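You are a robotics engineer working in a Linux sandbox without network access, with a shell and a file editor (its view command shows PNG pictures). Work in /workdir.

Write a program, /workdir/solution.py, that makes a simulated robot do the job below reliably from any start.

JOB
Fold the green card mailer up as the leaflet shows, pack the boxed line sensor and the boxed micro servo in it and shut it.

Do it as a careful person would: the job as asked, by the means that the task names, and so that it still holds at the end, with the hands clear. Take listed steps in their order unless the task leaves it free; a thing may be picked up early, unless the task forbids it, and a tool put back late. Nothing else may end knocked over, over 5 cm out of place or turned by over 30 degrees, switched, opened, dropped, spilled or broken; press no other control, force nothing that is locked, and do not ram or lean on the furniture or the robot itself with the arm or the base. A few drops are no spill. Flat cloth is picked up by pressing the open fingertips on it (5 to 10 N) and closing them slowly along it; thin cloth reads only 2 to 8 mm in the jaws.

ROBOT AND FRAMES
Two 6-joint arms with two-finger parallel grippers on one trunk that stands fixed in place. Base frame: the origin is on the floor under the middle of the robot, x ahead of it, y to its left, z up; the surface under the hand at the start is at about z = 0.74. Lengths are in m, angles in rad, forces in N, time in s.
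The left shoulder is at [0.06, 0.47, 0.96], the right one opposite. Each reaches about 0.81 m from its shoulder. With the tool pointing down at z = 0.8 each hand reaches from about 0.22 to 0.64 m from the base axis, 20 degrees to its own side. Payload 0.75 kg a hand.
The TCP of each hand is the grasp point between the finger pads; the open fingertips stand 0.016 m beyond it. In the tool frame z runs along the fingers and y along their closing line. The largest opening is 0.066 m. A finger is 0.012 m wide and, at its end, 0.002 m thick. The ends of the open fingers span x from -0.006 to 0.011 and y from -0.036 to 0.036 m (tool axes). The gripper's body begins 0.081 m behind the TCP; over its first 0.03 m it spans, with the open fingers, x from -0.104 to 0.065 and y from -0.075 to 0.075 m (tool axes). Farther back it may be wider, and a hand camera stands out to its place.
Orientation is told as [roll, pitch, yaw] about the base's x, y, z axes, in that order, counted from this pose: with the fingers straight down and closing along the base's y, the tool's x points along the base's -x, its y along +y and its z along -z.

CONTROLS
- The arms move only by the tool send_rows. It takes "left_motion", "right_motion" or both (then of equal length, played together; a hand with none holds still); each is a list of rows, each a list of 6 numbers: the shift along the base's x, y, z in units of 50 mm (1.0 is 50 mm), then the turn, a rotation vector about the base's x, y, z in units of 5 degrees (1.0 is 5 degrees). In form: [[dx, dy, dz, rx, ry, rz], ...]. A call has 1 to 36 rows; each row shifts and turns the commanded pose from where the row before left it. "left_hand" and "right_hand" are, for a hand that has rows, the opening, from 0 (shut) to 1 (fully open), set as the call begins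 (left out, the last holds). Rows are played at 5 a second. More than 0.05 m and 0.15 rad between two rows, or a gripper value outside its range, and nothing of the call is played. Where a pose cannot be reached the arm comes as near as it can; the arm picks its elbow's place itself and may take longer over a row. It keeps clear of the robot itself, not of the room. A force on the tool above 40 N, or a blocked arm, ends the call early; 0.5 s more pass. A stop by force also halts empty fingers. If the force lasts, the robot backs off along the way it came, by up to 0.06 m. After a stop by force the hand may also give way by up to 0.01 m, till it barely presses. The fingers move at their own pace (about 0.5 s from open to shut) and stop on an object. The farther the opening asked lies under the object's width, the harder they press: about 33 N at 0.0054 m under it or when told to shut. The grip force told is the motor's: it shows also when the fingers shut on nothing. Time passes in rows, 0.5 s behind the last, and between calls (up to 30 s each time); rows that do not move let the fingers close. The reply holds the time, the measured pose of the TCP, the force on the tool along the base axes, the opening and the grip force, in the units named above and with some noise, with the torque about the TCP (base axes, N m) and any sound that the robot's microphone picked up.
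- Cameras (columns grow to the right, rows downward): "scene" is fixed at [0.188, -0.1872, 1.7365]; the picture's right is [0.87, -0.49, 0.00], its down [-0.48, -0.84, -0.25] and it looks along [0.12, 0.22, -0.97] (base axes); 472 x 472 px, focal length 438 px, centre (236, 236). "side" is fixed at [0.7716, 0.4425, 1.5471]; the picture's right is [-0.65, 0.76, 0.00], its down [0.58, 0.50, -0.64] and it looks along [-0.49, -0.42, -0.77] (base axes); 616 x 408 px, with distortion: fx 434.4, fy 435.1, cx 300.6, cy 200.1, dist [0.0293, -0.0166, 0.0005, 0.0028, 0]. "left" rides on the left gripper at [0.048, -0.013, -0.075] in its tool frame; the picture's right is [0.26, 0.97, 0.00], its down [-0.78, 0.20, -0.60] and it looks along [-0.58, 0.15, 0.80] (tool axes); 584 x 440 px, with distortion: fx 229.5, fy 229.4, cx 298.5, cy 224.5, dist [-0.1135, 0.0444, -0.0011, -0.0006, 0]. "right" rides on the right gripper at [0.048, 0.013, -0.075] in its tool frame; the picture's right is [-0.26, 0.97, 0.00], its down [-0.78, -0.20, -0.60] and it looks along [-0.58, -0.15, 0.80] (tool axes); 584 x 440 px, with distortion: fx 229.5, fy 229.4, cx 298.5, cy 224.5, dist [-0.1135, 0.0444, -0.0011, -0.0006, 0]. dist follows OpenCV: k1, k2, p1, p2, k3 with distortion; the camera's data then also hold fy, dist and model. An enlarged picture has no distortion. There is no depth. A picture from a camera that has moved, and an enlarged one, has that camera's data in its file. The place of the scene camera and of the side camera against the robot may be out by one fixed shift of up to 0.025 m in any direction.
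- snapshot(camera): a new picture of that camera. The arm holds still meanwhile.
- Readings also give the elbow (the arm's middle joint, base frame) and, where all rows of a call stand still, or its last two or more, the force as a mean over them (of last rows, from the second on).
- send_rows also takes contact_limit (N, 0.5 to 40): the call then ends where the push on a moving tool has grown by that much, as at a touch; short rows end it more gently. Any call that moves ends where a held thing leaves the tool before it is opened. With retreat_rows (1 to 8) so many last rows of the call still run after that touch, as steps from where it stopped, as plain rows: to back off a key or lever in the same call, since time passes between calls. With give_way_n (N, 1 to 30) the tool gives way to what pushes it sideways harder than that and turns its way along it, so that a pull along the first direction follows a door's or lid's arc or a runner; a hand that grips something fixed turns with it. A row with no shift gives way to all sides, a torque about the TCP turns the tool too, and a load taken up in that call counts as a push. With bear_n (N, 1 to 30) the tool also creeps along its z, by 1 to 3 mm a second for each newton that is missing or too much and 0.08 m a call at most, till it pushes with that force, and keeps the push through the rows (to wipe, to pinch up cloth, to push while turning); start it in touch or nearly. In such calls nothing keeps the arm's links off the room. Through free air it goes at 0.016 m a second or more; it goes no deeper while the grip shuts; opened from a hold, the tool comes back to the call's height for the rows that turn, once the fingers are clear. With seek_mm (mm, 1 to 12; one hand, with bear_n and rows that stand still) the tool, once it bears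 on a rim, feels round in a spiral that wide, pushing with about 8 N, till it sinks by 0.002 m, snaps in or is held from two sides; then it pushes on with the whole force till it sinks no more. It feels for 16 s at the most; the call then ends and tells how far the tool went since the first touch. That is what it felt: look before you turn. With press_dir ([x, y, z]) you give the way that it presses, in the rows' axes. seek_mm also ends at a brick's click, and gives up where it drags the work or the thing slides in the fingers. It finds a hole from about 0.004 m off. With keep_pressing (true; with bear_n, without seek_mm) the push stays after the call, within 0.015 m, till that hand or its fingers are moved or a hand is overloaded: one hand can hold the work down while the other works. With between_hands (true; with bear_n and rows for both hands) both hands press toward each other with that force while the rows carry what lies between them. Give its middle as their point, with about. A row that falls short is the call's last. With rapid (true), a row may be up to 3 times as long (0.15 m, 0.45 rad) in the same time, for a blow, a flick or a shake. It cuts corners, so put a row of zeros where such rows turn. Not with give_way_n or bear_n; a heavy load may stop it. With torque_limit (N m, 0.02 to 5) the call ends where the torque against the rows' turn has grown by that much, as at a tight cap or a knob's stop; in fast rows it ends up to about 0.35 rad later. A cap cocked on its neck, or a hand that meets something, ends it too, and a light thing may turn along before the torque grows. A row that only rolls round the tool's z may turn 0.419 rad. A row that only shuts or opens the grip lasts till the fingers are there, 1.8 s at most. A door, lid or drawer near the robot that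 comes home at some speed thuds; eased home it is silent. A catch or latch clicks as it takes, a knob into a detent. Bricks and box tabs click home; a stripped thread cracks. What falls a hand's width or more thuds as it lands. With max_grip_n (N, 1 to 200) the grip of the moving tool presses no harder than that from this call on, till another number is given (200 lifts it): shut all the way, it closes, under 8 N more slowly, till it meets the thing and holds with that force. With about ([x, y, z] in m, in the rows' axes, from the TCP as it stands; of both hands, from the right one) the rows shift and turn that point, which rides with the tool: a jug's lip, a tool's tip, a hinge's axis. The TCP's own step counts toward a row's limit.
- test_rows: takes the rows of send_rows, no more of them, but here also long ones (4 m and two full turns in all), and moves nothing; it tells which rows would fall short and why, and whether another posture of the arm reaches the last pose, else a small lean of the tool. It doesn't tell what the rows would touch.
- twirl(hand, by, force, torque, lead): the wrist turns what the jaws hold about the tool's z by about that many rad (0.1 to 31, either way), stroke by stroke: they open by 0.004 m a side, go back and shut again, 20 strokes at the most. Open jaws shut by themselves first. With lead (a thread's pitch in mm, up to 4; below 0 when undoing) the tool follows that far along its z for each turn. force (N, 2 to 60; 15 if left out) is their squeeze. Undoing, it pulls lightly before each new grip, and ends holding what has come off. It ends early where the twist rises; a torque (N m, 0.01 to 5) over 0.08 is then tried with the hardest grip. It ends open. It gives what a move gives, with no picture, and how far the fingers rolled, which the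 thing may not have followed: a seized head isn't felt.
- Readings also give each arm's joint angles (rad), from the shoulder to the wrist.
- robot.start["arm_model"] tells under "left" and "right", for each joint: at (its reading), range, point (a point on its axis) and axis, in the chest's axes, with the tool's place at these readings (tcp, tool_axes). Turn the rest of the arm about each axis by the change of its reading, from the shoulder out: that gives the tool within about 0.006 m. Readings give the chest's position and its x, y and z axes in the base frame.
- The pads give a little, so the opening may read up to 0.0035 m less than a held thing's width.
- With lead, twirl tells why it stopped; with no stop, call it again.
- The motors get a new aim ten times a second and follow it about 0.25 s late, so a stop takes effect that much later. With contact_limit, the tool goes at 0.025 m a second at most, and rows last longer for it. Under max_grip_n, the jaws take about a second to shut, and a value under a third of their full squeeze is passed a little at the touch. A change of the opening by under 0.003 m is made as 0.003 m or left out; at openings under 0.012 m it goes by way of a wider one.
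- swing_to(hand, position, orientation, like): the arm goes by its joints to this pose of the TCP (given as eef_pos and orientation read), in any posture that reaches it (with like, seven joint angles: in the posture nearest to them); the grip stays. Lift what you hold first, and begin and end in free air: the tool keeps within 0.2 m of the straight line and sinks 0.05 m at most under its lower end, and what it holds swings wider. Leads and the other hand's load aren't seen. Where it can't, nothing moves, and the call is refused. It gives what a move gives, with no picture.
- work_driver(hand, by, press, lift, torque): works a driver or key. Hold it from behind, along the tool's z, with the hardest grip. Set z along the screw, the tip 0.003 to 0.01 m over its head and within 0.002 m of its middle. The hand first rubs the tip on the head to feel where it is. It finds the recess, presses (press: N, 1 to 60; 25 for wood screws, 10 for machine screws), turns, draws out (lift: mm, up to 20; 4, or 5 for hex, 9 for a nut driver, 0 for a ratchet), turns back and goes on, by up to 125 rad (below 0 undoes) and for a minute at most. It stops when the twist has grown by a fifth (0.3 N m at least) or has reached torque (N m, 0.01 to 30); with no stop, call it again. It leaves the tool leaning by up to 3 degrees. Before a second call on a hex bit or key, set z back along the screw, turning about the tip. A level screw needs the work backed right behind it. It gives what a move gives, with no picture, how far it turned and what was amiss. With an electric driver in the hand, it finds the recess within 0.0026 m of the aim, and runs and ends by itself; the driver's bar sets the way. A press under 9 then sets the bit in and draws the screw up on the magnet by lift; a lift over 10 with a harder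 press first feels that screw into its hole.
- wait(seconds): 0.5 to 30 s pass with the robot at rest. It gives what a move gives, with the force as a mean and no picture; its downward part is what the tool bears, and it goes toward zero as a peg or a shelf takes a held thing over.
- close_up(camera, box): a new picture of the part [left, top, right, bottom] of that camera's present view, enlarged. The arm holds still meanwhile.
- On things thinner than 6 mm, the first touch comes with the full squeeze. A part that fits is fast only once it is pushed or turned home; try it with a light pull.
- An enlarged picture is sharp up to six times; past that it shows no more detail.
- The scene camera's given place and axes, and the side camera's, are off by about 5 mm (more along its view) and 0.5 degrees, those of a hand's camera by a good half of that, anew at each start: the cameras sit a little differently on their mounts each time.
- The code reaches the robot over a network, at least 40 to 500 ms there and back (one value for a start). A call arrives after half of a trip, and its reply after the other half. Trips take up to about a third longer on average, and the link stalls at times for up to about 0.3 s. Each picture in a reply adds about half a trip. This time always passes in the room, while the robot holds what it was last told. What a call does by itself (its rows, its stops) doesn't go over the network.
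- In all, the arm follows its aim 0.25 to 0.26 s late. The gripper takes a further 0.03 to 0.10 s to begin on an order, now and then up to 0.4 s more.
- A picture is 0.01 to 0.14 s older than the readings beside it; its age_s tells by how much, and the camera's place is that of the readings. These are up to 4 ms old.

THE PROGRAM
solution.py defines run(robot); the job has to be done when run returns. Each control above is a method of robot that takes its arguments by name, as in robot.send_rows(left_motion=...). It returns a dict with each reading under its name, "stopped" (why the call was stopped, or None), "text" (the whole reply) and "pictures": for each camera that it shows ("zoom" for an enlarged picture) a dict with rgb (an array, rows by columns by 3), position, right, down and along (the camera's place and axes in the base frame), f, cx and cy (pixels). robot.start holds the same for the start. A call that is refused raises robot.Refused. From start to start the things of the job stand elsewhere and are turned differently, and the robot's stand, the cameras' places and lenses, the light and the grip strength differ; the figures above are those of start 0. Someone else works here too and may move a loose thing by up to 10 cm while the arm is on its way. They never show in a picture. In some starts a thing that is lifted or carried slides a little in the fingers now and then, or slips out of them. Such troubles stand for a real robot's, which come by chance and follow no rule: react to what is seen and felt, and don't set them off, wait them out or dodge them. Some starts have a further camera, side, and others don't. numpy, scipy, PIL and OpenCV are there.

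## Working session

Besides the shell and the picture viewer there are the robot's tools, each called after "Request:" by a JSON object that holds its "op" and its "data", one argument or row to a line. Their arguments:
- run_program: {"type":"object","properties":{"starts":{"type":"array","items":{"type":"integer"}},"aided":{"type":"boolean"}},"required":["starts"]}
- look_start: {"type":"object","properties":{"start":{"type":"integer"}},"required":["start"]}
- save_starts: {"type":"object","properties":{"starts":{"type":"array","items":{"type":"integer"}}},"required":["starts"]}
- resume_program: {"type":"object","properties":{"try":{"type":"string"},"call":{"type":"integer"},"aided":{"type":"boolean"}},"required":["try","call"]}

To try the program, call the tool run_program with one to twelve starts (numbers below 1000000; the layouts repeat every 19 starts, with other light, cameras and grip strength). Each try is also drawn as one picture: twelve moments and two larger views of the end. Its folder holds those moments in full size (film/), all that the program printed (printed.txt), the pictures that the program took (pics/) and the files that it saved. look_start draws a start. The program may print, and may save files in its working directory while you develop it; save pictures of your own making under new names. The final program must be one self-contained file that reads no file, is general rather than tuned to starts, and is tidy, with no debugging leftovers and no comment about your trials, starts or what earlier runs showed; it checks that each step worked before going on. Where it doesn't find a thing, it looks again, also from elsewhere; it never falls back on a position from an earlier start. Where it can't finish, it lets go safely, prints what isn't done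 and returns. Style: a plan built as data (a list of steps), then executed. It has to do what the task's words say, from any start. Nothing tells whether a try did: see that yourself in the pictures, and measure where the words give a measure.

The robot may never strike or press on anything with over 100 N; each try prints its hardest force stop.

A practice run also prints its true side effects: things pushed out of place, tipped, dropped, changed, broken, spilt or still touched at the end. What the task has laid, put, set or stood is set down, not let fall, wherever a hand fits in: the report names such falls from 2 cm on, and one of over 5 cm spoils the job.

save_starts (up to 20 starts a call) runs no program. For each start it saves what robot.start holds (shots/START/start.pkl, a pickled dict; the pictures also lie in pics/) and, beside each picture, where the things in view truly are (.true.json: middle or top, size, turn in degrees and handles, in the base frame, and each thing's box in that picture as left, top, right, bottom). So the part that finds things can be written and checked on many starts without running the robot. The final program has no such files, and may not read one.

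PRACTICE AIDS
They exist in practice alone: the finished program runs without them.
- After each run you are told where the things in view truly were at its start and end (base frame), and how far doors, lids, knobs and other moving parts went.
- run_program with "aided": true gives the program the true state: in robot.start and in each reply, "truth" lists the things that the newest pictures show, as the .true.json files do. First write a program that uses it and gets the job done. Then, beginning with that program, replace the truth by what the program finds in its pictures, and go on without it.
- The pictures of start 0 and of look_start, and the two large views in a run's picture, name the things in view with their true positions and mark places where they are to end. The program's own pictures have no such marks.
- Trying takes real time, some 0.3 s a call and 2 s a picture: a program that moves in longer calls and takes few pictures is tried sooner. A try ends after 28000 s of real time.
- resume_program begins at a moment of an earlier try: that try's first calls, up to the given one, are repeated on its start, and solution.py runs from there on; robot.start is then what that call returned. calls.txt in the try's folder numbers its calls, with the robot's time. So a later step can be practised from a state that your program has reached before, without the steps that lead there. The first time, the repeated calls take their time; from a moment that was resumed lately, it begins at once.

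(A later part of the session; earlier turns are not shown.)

```bash
cd /workdir; cp -r f f_062; for s in 74 75 76 77; do echo == $s; awk '/STEP roll/{p=1} /SURVEY/{p=0} p' runs/062_start$s/log.txt | grep -E 'STEP|roll_side:12(8[3-9]|9)' | sed -e 's/F8[0-9] B[0-9]* //' | grep -v -E ':(1288|1289|1290|1298|1299) ' | cut -c1-130 | head -${N:-16}; done; grep -n 'a longer stroke' solution.py
```

```text
== 74
STEP roll the left side wall over 0
  534 roll_side:1286 l[-2 84 16]e[1 -4 4]F[3 -5 0]g9 M[396 -8 -1] Lo90 Lt68 Li112 Ro44 
  551 roll_side:1291 r[0 -43 4]e[0 -3 -1]F[-0 2 10]g0 M[397 -5 -1] Lo90 Lt68 Li112 Ro44 
  553 roll_side:1294 l[-6 92 43]e[-3 -3 -3]F[1 -4 -4]g20 M[396 -5 0] Lo90 Lt70 Li108 Ro44 
  554 roll_side:1295 l[-4 87 46]e[-1 -2 0]F[-3 2 0]g8 M[396 -5 0] Lo90 Lt69 Li111 Ro44 
  558 roll_side:1296 l[1 87 21]e[4 -1 13]F[-3 6 20]g9 M[396 -5 0] Lo90 Lt70 Li110 Ro44 
  560 roll_side:1294 l[-5 91 45]e[-2 -3 -1]F[1 -4 -4]g20 M[395 -4 0] Lo90 Lt68 Li106 Ro44 
  562 roll_side:1295 l[-3 88 47]e[-0 -1 1]F[-3 4 3]g9 M[395 -4 0] Lo90 Lt69 Li111 Ro44 
  566 roll_side:1296 l[-3 88 11]e[-0 -0 3]F[-2 2 8]g9 M[395 -5 0] Lo90 Lt70 Li110 Ro44 
  567 roll_side:1297 l[-4 89 12]e[-1 -1 -0]F[3 -4 -2]g30 M[395 -5 0] Lo90 Lt69 Li109 Ro44 
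STEP roll the left side wall over 1
  634 roll_side:1286 l[-3 91 10]e[-0 3 -2]F[1 -1 -3]g9 M[399 -6 -2] Lo90 Lt69 Li111 
  651 roll_side:1291 r[1 -42 5]e[1 -2 0]F[-1 -1 16]g0 M[400 -7 -1]/1 Lo90 Lt69 Li111 
  653 roll_side:1294 l[-3 94 44]e[0 -1 -2]F[1 -2 -2]g20 M[399 -7 -1] Lo90 Lt70 Li105 
  655 roll_side:1295 l[-1 91 47]e[2 2 1]F[-2 5 4]g9 M[399 -7 -1] Lo90 Lt69 Li111 
  659 roll_side:1296 l[-1 91 9]e[2 3 1]F[-0 2 7]g9 M[399 -7 -1] Lo90 Lt84 Li96 heard: click, click
== 75
STEP roll the left side wall over 0
  530 roll_side:1286 l[-3 85 16]e[0 -3 4]F[1 -3 -2]g9 M[391 -1 -1]/1 Lo90 Lt70 Li110 Lbe90 Ro43 
  546 roll_side:1291 r[1 -41 4]e[1 -1 -1]F[-0 -0 13]g0 M[393 2 -1] Lo90 Lt70 Li110 Lbe90 Ro43 
  548 roll_side:1294 l[-6 93 44]e[-3 -2 -2]F[2 -3 -4]g20 M[392 3 0] Lo90 Lt69 Li110 Lbe90 Ro43 
  550 roll_side:1295 l[-4 88 46]e[-1 -1 -0]F[-2 4 2]g9 M[392 3 0] Lo90 Lt69 Li110 Lbe90 Ro43 
  554 roll_side:1296 l[1 89 16]e[4 1 8]F[-2 6 17]g9 M[392 3 0] Lo90 Lt84 Li97 Lbe90 Ro43 heard: click, click
  555 roll_side:1297 l[-3 90 12]e[0 -0 -0]F[2 -4 -2]g30 M[392 3 0] Lo90 Lt84 Li96 Lbe90 Ro43 
STEP roll the right side wall over 0
  606 roll_side:1286 r[-3 -86 16]e[-0 2 4]F[2 3 -0]g8 M[392 7 -1]/1 Ro90 Rt72 Ri108 
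  623 roll_side:1291 l[2 42 5]e[2 2 0]F[1 -2 12]g0 M[392 5 -1] Ro90 Rt72 Ri108 
  624 roll_side:1294 r[-7 -94 42]e[-4 1 -4]F[1 3 -5]g20 M[391 4 -1] Ro90 Rt69 Ri109 
  626 roll_side:1295 r[-5 -90 45]e[-2 -1 -1]F[-2 -4 0]g9 M[391 3 -1] Ro90 Rt69 Ri110 
  630 roll_side:1296 r[-0 -89 17]e[3 -1 9]F[-2 -6 20]g9 M[391 4 -1] Ro90 Rt82 Ri98 heard: click, click
  631 roll_side:1297 r[-5 -90 10]e[-2 0 -2]F[1 4 -2]g30 M[391 4 -1] Ro90 Rt82 Ri98 
== 76
STEP roll the left side wall over 0
  593 roll_side:1286 l[-3 85 19]e[-0 -3 7]F[2 -2 3]g9 M[392 3 0]/1 Lo90 Lt72 Li108 Ro44 
  610 roll_side:1291 r[5 -41 5]e[5 -1 0]F[3 6 7]g0 M[393 4 0] Lo90 Lt73 Li108 Ro44 
  612 roll_side:1294 l[-9 93 41]e[-6 -2 -5]F[1 -5 -7]g21 M[391 6 1] Lo90 Lt76 Li104 Ro44 
  615 roll_side:1295 l[-7 88 46]e[-4 -1 -0]F[-3 4 1]g9 M[390 6 1] Lo90 Lt76 Li104 Ro44 
  618 roll_side:1296 l[-4 87 11]e[-1 -1 3]F[-1 1 8]g9 M[390 5 1] Lo90 Lt85 Li95 Ro44 heard: click, click
  620 roll_side:1297 l[-5 88 12]e[-2 -2 0]F[2 -4 -2]g30 M[390 5 1] Lo90 Lt85 Li95 Ro44 
STEP roll the right side wall over 0
  677 roll_side:1286 r[-2 -85 17]e[1 3 5]F[2 4 3]g9 M[390 10 1] Ro90 Rt71 Ri109 
  695 roll_side:1291 l[0 41 5]e[-0 1 -0]F[-1 2 15]g0 M[391 8 1] Ro90 Rt72 Ri108 
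  697 roll_side:1294 r[-6 -94 42]e[-3 1 -4]F[1 4 -5]g20 M[391 7 1] Ro90 Rt77 Ri103 
  699 roll_side:1295 r[-5 -89 45]e[-2 0 -1]F[-1 -1 4]g9 M[391 7 1] Ro90 Rt76 Ri104 
  703 roll_side:1296 r[-4 -88 7]e[-1 -0 -1]F[-0 -2 8]g9 M[391 7 1] Ro90 Rt86 Ri94 heard: click, click
  705 roll_side:1297 r[-5 -92 10]e[-2 -2 -2]F[3 4 -2]g30 M[391 7 1] Ro90 Rt86 Ri94 
== 77
STEP roll the left side wall over 0
  528 roll_side:1286 l[-2 86 15]e[1 -2 3]F[1 -2 -1]g8 M[396 -3 0] Lo90 Lt70 Li110 Ro43 
  544 roll_side:1291 r[-1 -42 4]e[-1 -2 -1]F[-1 1 12]g0 M[397 -1 0] Lo90 Lt70 Li110 Ro43 
  546 roll_side:1294 l[-2 93 45]e[1 -2 -1]F[2 -4 -4]g19 M[397 -1 0] Lo90 Lt69 Li110 Ro43 
  548 roll_side:1295 l[-3 89 46]e[0 0 0]F[-2 4 1]g9 M[397 0 0] Lo90 Lt70 Li110 Ro43 
  551 roll_side:1296 l[2 89 20]e[5 1 12]F[-3 7 20]g9 M[397 0 0] Lo90 Lt82 Li99 Ro43 heard: click, click
  552 roll_side:1297 l[-3 89 11]e[0 -1 -1]F[2 -3 -3]g30 M[397 0 0] Lo90 Lt82 Li98 Ro43 
STEP roll the right side wall over 0
  604 roll_side:1286 r[-3 -87 16]e[0 1 4]F[-1 1 1]g9 M[396 3 0] Ro90 Rt72 Ri108 
  620 roll_side:1291 l[1 41 6]e[1 1 1]F[-1 -1 13]g0 M[397 2 -1] Ro90 Rt72 Ri108 
  622 roll_side:1294 r[-5 -94 43]e[-2 1 -3]F[1 3 -3]g20 M[397 2 -1] Ro90 Rt76 Ri104 
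  624 roll_side:1295 r[-4 -89 46]e[-1 0 -0]F[-2 -4 0]g9 M[397 1 -1] Ro90 Rt76 Ri104 
  628 roll_side:1296 r[-3 -90 8]e[-0 -2 -0]F[-1 -2 6]g9 M[397 1 -1] Ro90 Rt85 Ri95 heard: click, click
  629 roll_side:1297 r[-3 -88 11]e[-0 2 -1]F[3 4 -2]g29 M[397 1 -1] Ro90 Rt85 Ri95 
1293:        if site.rig.clicks < clicks + 2:  # a longer stroke, from just under the top
```

```bash
cd /workdir; ls; cat f/mk.sh; cat lg.sh; wc f/*.py
```

```text
SABOTAGE
__pycache__
f
f_047
f_055
f_056
f_057
f_062
lg.sh
pics
runs
shots
solution.py
start0
w
#!/bin/bash
# f/mk.sh            -> final program;   f/mk.sh dev [HYBRID] [STOP] [RESUME run]
cd /workdir/f; cat a_base.py b_model.py c_vision.py d_motion.py e_job.py g_moves.py h_plan.py > ../solution.py
if [ "$1" = dev ]; then cat dev.py >> ../solution.py; printf "HYBRID=${2:-0}\nSTOP='$3'\nRESUME='$4'\n" >> ../solution.py; fi
python3 -m py_compile ../solution.py && wc -l ../solution.py
#!/bin/bash
# lg.sh RUN_START 'from pattern' N [exclude pattern]
awk "/$2/{p=1} p" runs/$1/log.txt | grep -v -e to_lookout -e '   packed' -e "${4:-carry_tray}" | head -${3:-30} | sed -e 's/Lo9[0-9].*|/|/' -e 's/stopped in row \([0-9]*\) (\([lr]\)[a-z]* hand): the held thing.*/HT\1\2/' -e 's/stopped in row/STOP/' | cut -c1-190
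   144    779   5492 f/a_base.py
   116    684   5390 f/b_model.py
   306   1931  15906 f/c_vision.py
   197   1165  10317 f/d_motion.py
   149    607   9065 f/dev.py
    66    344   5164 f/dry.py
   254   1518  13485 f/e_job.py
     3     13    260 f/ed.py
   589   4279  31963 f/g_moves.py
   159    804   6967 f/h_plan.py
    36    137   1784 f/margins.py
    21     80   1356 f/t_cal.py
    34    148   2923 f/t_look.py
  2074  12489 110072 total
```

```bash
cd /workdir; grep -n -B25 -A10 "not between the fingers" runs/062_start77/log.txt | cut -c1-220 | head -90; echo ------; grep -n -B25 -A10 "not between the fingers" runs/062_start80/log.txt | cut -c1-220 | head -90
```

```text
1-  4 to_lookout:811 l[335 310 211]e[-0 -0 1]F[4 -2 1]g66 r[336 -309 211]e[1 1 1]F[2 1 -1]g66 M[312 -67 31]  
2-  6 calibrate:840 l[165 151 128]e[-2 -0 -2]F[-3 2 -0]g66 r[-37 -173 128]e[-1 -1 -2]F[-2 -3 0]g66 M[312 -67 31]  
3-  9 calibrate:840 l[162 74 88]e[-1 0 -2]F[1 -0 1]g66 r[35 -153 89]e[0 -1 -1]F[1 0 1]g66 M[312 -67 31]  
4-  11 calibrate:840 l[223 45 69]e[1 2 -1]F[-5 4 0]g66 r[90 -181 68]e[-1 -1 -2]F[-4 -2 1]g66 M[312 -67 31]  
5-  15 calibrate:840 l[224 113 57]e[-0 1 -3]F[3 -2 -1]g66 r[35 -217 60]e[1 1 -0]F[4 2 -3]g66 M[312 -67 31]  
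6-  17 calibrate:840 l[94 95 57]e[-4 -1 -3]F[1 0 -3]g66 r[-11 -97 60]e[1 0 0]F[3 1 -3]g66 M[312 -67 31]  
7-  21 calibrate:840 l[132 74 57]e[-1 0 -3]F[-2 3 -0]g66 r[19 -118 58]e[-2 -2 -2]F[0 -1 -2]g66 M[312 -67 31]  
8-  23 calibrate:840 l[182 159 69]e[0 -0 -1]F[3 -4 -2]g66 r[-29 -203 71]e[-0 1 1]F[4 2 -2]g66 M[312 -67 31]  
9-  34 calibrate:840 l[127 145 149]e[-1 -0 -1]F[2 -1 -0]g66 r[-43 -150 150]e[1 -1 0]F[4 2 -1]g66 M[312 -67 31]  
10-  39 calibrate:840 l[160 103 117]e[-0 0 -3]F[-0 1 1]g66 r[8 -157 117]e[-1 -1 -3]F[-2 -0 1]g66 M[312 -67 31]  
11-  43 calibrate:840 l[149 213 208]e[-0 -1 -2]F[0 -0 -2]g66 r[-94 -201 209]e[-1 -0 -1]F[-0 -1 -2]g66 M[312 -67 31]  
12-CAL [313.2 -65.7 30.3] [312. -67.  31.] [4 -3 6 -15 -25 -10 -1 -2 -3 1 3 0] [-25 2 -10 59 25 -52 2 1 -1 -1 2 -0] 
13-  48 locate:926 r[-138 -191 189]e[1 0 -1]F[0 -0 1]g66 l[208 312 209]e[0 -1 -1]F[2 -2 -0]g66 M[312 -67 31]  
14-LOCATE boxed line sensor [360 -328 93] [ 358. -329.  -87.    8.]
15-  52 locate:926 l[165 327 187]e[1 -0 -3]F[0 -0 1]g66 r[-105 -221 209]e[-1 0 -1]F[-1 0 -3]g66 M[312 -67 31]  
16-LOCATE boxed micro servo [410 286 -62] [404. 285. -67.   8.]
17-  55 to_lookout:811 l[208 314 210]e[-1 -0 -0]F[-1 0 -2]g66 r[-104 -222 210]e[-0 0 0]F[0 1 -2]g66 M[312 -67 31]  
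18-55.3 SURVEY [313.2 -65.3 30.3] q0.93  | dpose[1.2 1.7 -0.7] 
19-STEP set the boxed micro servo aside 0
20-  60 locate:926 l[165 326 188]e[1 -0 -2]F[0 -0 2]g66 r[-104 -222 211]e[0 0 1]F[-0 1 -1]g66 M[312 -67 31]  
21-LOCATE boxed micro servo [408 286 118] [404. 285. -67.   8.]
22-  62 pick_up:1327 l[259 316 88]e[-2 -1 -2]F[-4 1 1]g66 M[312 -67 31]  
23-  64 grip:1340 l[256 253 28]e[-2 -1 -2]F[0 1 2]g66 M[312 -67 31]  
24-  66 grip:1341 l[256 253 6]e[-2 -1 -0]F[-0 1 1]g66 M[312 -67 31]  
25-  69 grip:1342 l[256 253 4]e[-2 -1 -2]F[-2 1 1]g0 M[312 -67 31]  
26:PRINT Setback while trying to set the boxed micro servo aside: the boxed micro servo is not between the fingers
27-  70 withdraw:972 l[255 253 4]e[-0 -1 -0]F[1 0 1]g8 r[-104 -222 213]e[-0 -0 1]F[-1 -0 -2]g66 M[312 -67 31]  
28-  73 withdraw:973 l[246 238 168]e[-1 -0 -2]F[-0 -0 -2]g8 r[-103 -222 213]e[0 -0 1]F[-1 -0 -2]g66 M[312 -67 31]  
29-  74 to_lookout:811 l[209 313 210]e[1 0 0]F[2 -2 0]g66 r[-103 -224 213]e[2 -1 3]F[3 1 0]g66 M[312 -67 31]  
30-74.3 SURVEY [313.1 -65.3 30.3] q0.93 Lfe-3 | dpose[1.1 1.7 -0.7] 
31-STEP set the boxed micro servo aside 1
32-  79 locate:926 l[166 327 189]e[1 1 -1]F[0 -0 2]g66 r[-104 -224 212]e[1 -1 2]F[3 2 -0]g66 M[312 -67 31]  
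33-LOCATE boxed micro servo [478 314 -51] [473. 313. -52.   8.]
34-  81 pick_up:1327 l[325 304 89]e[-1 0 -1]F[-4 1 1]g66 M[312 -67 31]  
35-  83 grip:1340 l[329 244 28]e[-3 -0 -2]F[-3 2 1]g66 M[312 -67 31]  
36-  84 grip:1341 l[331 244 6]e[-1 0 -0]F[-2 2 2]g66 M[312 -67 31]  
------
254-  770 roll_side:1274 l[106 76 88]e[-2 -2 3]F[-6 3 0]g0 M[395 10 -1] F86 B91 Ro90 Rt77 Ri9 
255-  772 roll_side:1275 l[63 78 82]e[1 -0 -3]F[6 -2 -2]g0 M[395 10 -1] F86 B91 Ro90 Rt77 Ri9 
256-  774 roll_side:1276 r[-1 -75 49]e[2 1 4]F[-2 -4 3]g48 M[395 10 -1] F86 B91 Ro90 Rt99 Ri14 
257-  775 roll_side:1279 r[-1 -74 32]e[2 3 4]F[-2 -3 3]g38 M[395 9 -1] F86 B91 Ro90 Rt99 Ri39 
258-  777 roll_side:1280 r[-2 -80 17]e[1 3 5]F[-2 -0 9]g27 M[395 9 0] F86 B91 Ro90 Rt98 Ri61 
259-  779 roll_side:1282 r[-1 -85 17]e[2 3 5]F[2 4 0]g8 M[396 13 -1]/1 F86 B91 Ro90 Rt71 Ri109 Rbe90 
260-  781 roll_side:1286 r[-1 -85 17]e[2 3 5]F[1 3 0]g9 M[396 13 -1] F86 B91 Ro90 Rt71 Ri109 Rbe90 
261-  784 roll_side:1287 r[-2 -87 6]e[1 1 1]F[-1 -0 10]g9 M[395 11 -1] F86 B91 Ro90 Rt82 Ri99 Rbe90 heard: click, click
262-  786 roll_side:1288 l[111 186 123]e[6 1 -2]F[6 -2 -2]g0 M[395 11 -1] F86 B91 Ro90 Rt82 Ri99 Rbe90 
263-  798 roll_side:1289 l[-16 45 107]e[-2 -0 -3]F[-3 3 1]g0 M[395 10 -1] F86 B91 Ro90 Rt82 Ri99 Rbe90 
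264-  800 roll_side:1290 l[1 43 12]e[1 3 -2]F[-3 3 2]g0 M[395 10 -1] F86 B91 Ro90 Rt82 Ri99 Rbe90 
265-  802 roll_side:1291 l[2 42 5]e[2 2 0]F[-1 -0 12]g0 M[395 10 -1] F86 B91 Ro90 Rt82 Ri99 Rbe90 
266-  804 roll_side:1297 r[-2 -94 8]e[1 -4 -4]F[-0 1 -2]g30 M[395 11 -1] F86 B91 Ro90 Rt82 Ri98 Rbe90 
267-  806 roll_side:1298 r[-1 -105 19]e[2 -1 -1]F[3 4 -2]g66 M[395 11 -1] F86 B91 Ro90 Rt82 Ri98 Rbe90 
268-  808 roll_side:1299 r[-17 -169 152]e[3 1 2]F[2 2 -1]g66 M[395 11 -1] F86 B91 Ro90 Rt82 Ri98 Rbe90 
269-  812 roll_side:1300 l[-20 110 160]e[5 -0 0]F[3 -3 0]g0 M[395 11 -1] F86 B91 Ro90 Rt82 Ri98 Rbe90 
270-  816 to_lookout:811 l[-68 303 211]e[4 0 1]F[3 -2 -0]g66 r[-54 -317 213]e[3 -0 3]F[3 2 -0]g66 M[395 11 -1] Ro90 Rt82 Ri98 Rbe90 
271-815.5 SURVEY [398.0 10.2 -1.3] q0.87 F87 B89 lid3 Lo90 Lt84 Li95 Lfe90 Lbe90 Lw7 Ro90 Rt84 Ri95 Rfe90 Rbe90 | dpose[3.0 -0.8 -0.3] 
272-STEP pack the boxed micro servo 0
273-  822 locate:926 l[-110 289 189]e[5 1 -1]F[1 -0 1]g66 r[-54 -322 212]e[2 -1 2]F[2 2 0]g66 M[395 11 -1]  
274-LOCATE boxed micro servo [400 384 78] [ 392.  381. -100.    8.]
275-  827 pick_up:1327 l[6 433 90]e[2 0 0]F[1 -0 2]g66 M[395 11 -1]  
276-  830 grip:1340 l[-9 367 30]e[2 0 -0]F[-0 0 1]g66 M[395 11 -1]  
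277-  832 grip:1341 l[-10 366 7]e[1 -1 1]F[0 0 1]g66 M[395 11 -1]  
278-  835 grip:1342 l[-11 366 6]e[0 -2 -0]F[2 0 1]g0 M[395 11 -1]  
279:PRINT Setback while trying to pack the boxed micro servo: the boxed micro servo is not between the fingers
280-  837 withdraw:972 l[-11 365 5]e[-0 -0 -1]F[-1 1 1]g8 r[-53 -323 214]e[1 -0 2]F[2 2 -1]g66 M[395 11 -1]  
281-  840 withdraw:973 l[-10 347 170]e[0 0 0]F[0 -0 -1]g8 r[-53 -323 214]e[1 -0 2]F[1 2 -1]g66 M[395 11 -1]  
282-  842 to_lookout:811 l[-69 299 211]e[1 0 1]F[4 -2 1]g66 r[-55 -321 209]e[0 1 -1]F[-1 -1 -0]g66 M[395 11 -1]  
283-841.8 SURVEY [398.0 10.0 -1.3] q0.89 F87 B89 lid3 Lo90 Lt84 Li95 Lfe90 Lbe90 Lw7 Ro90 Rt84 Ri95 Rfe90 Rbe90 | dpose[3.0 -1.0 -0.3] 
284-STEP pack the boxed micro servo 1
285-  848 locate:926 l[-113 287 188]e[2 -1 -2]F[-1 1 0]g66 r[-55 -320 209]e[1 1 -1]F[-2 -2 0]g66 M[395 11 -1]  
286-LOCATE boxed micro servo [362 466 86] [356. 460. -96.   8.]
287-  854 pick_up:1327 l[-43 515 89]e[-0 -0 -1]F[0 0 1]g66 M[395 11 -1] F86 B91 
288-  857 grip:1340 l[-46 445 31]e[0 -1 1]F[0 0 2]g66 M[395 11 -1] F86 B91 
289-  858 grip:1341 l[-47 446 5]e[-0 -0 -1]F[0 -0 1]g66 M[395 11 -1] F86 B91 
```

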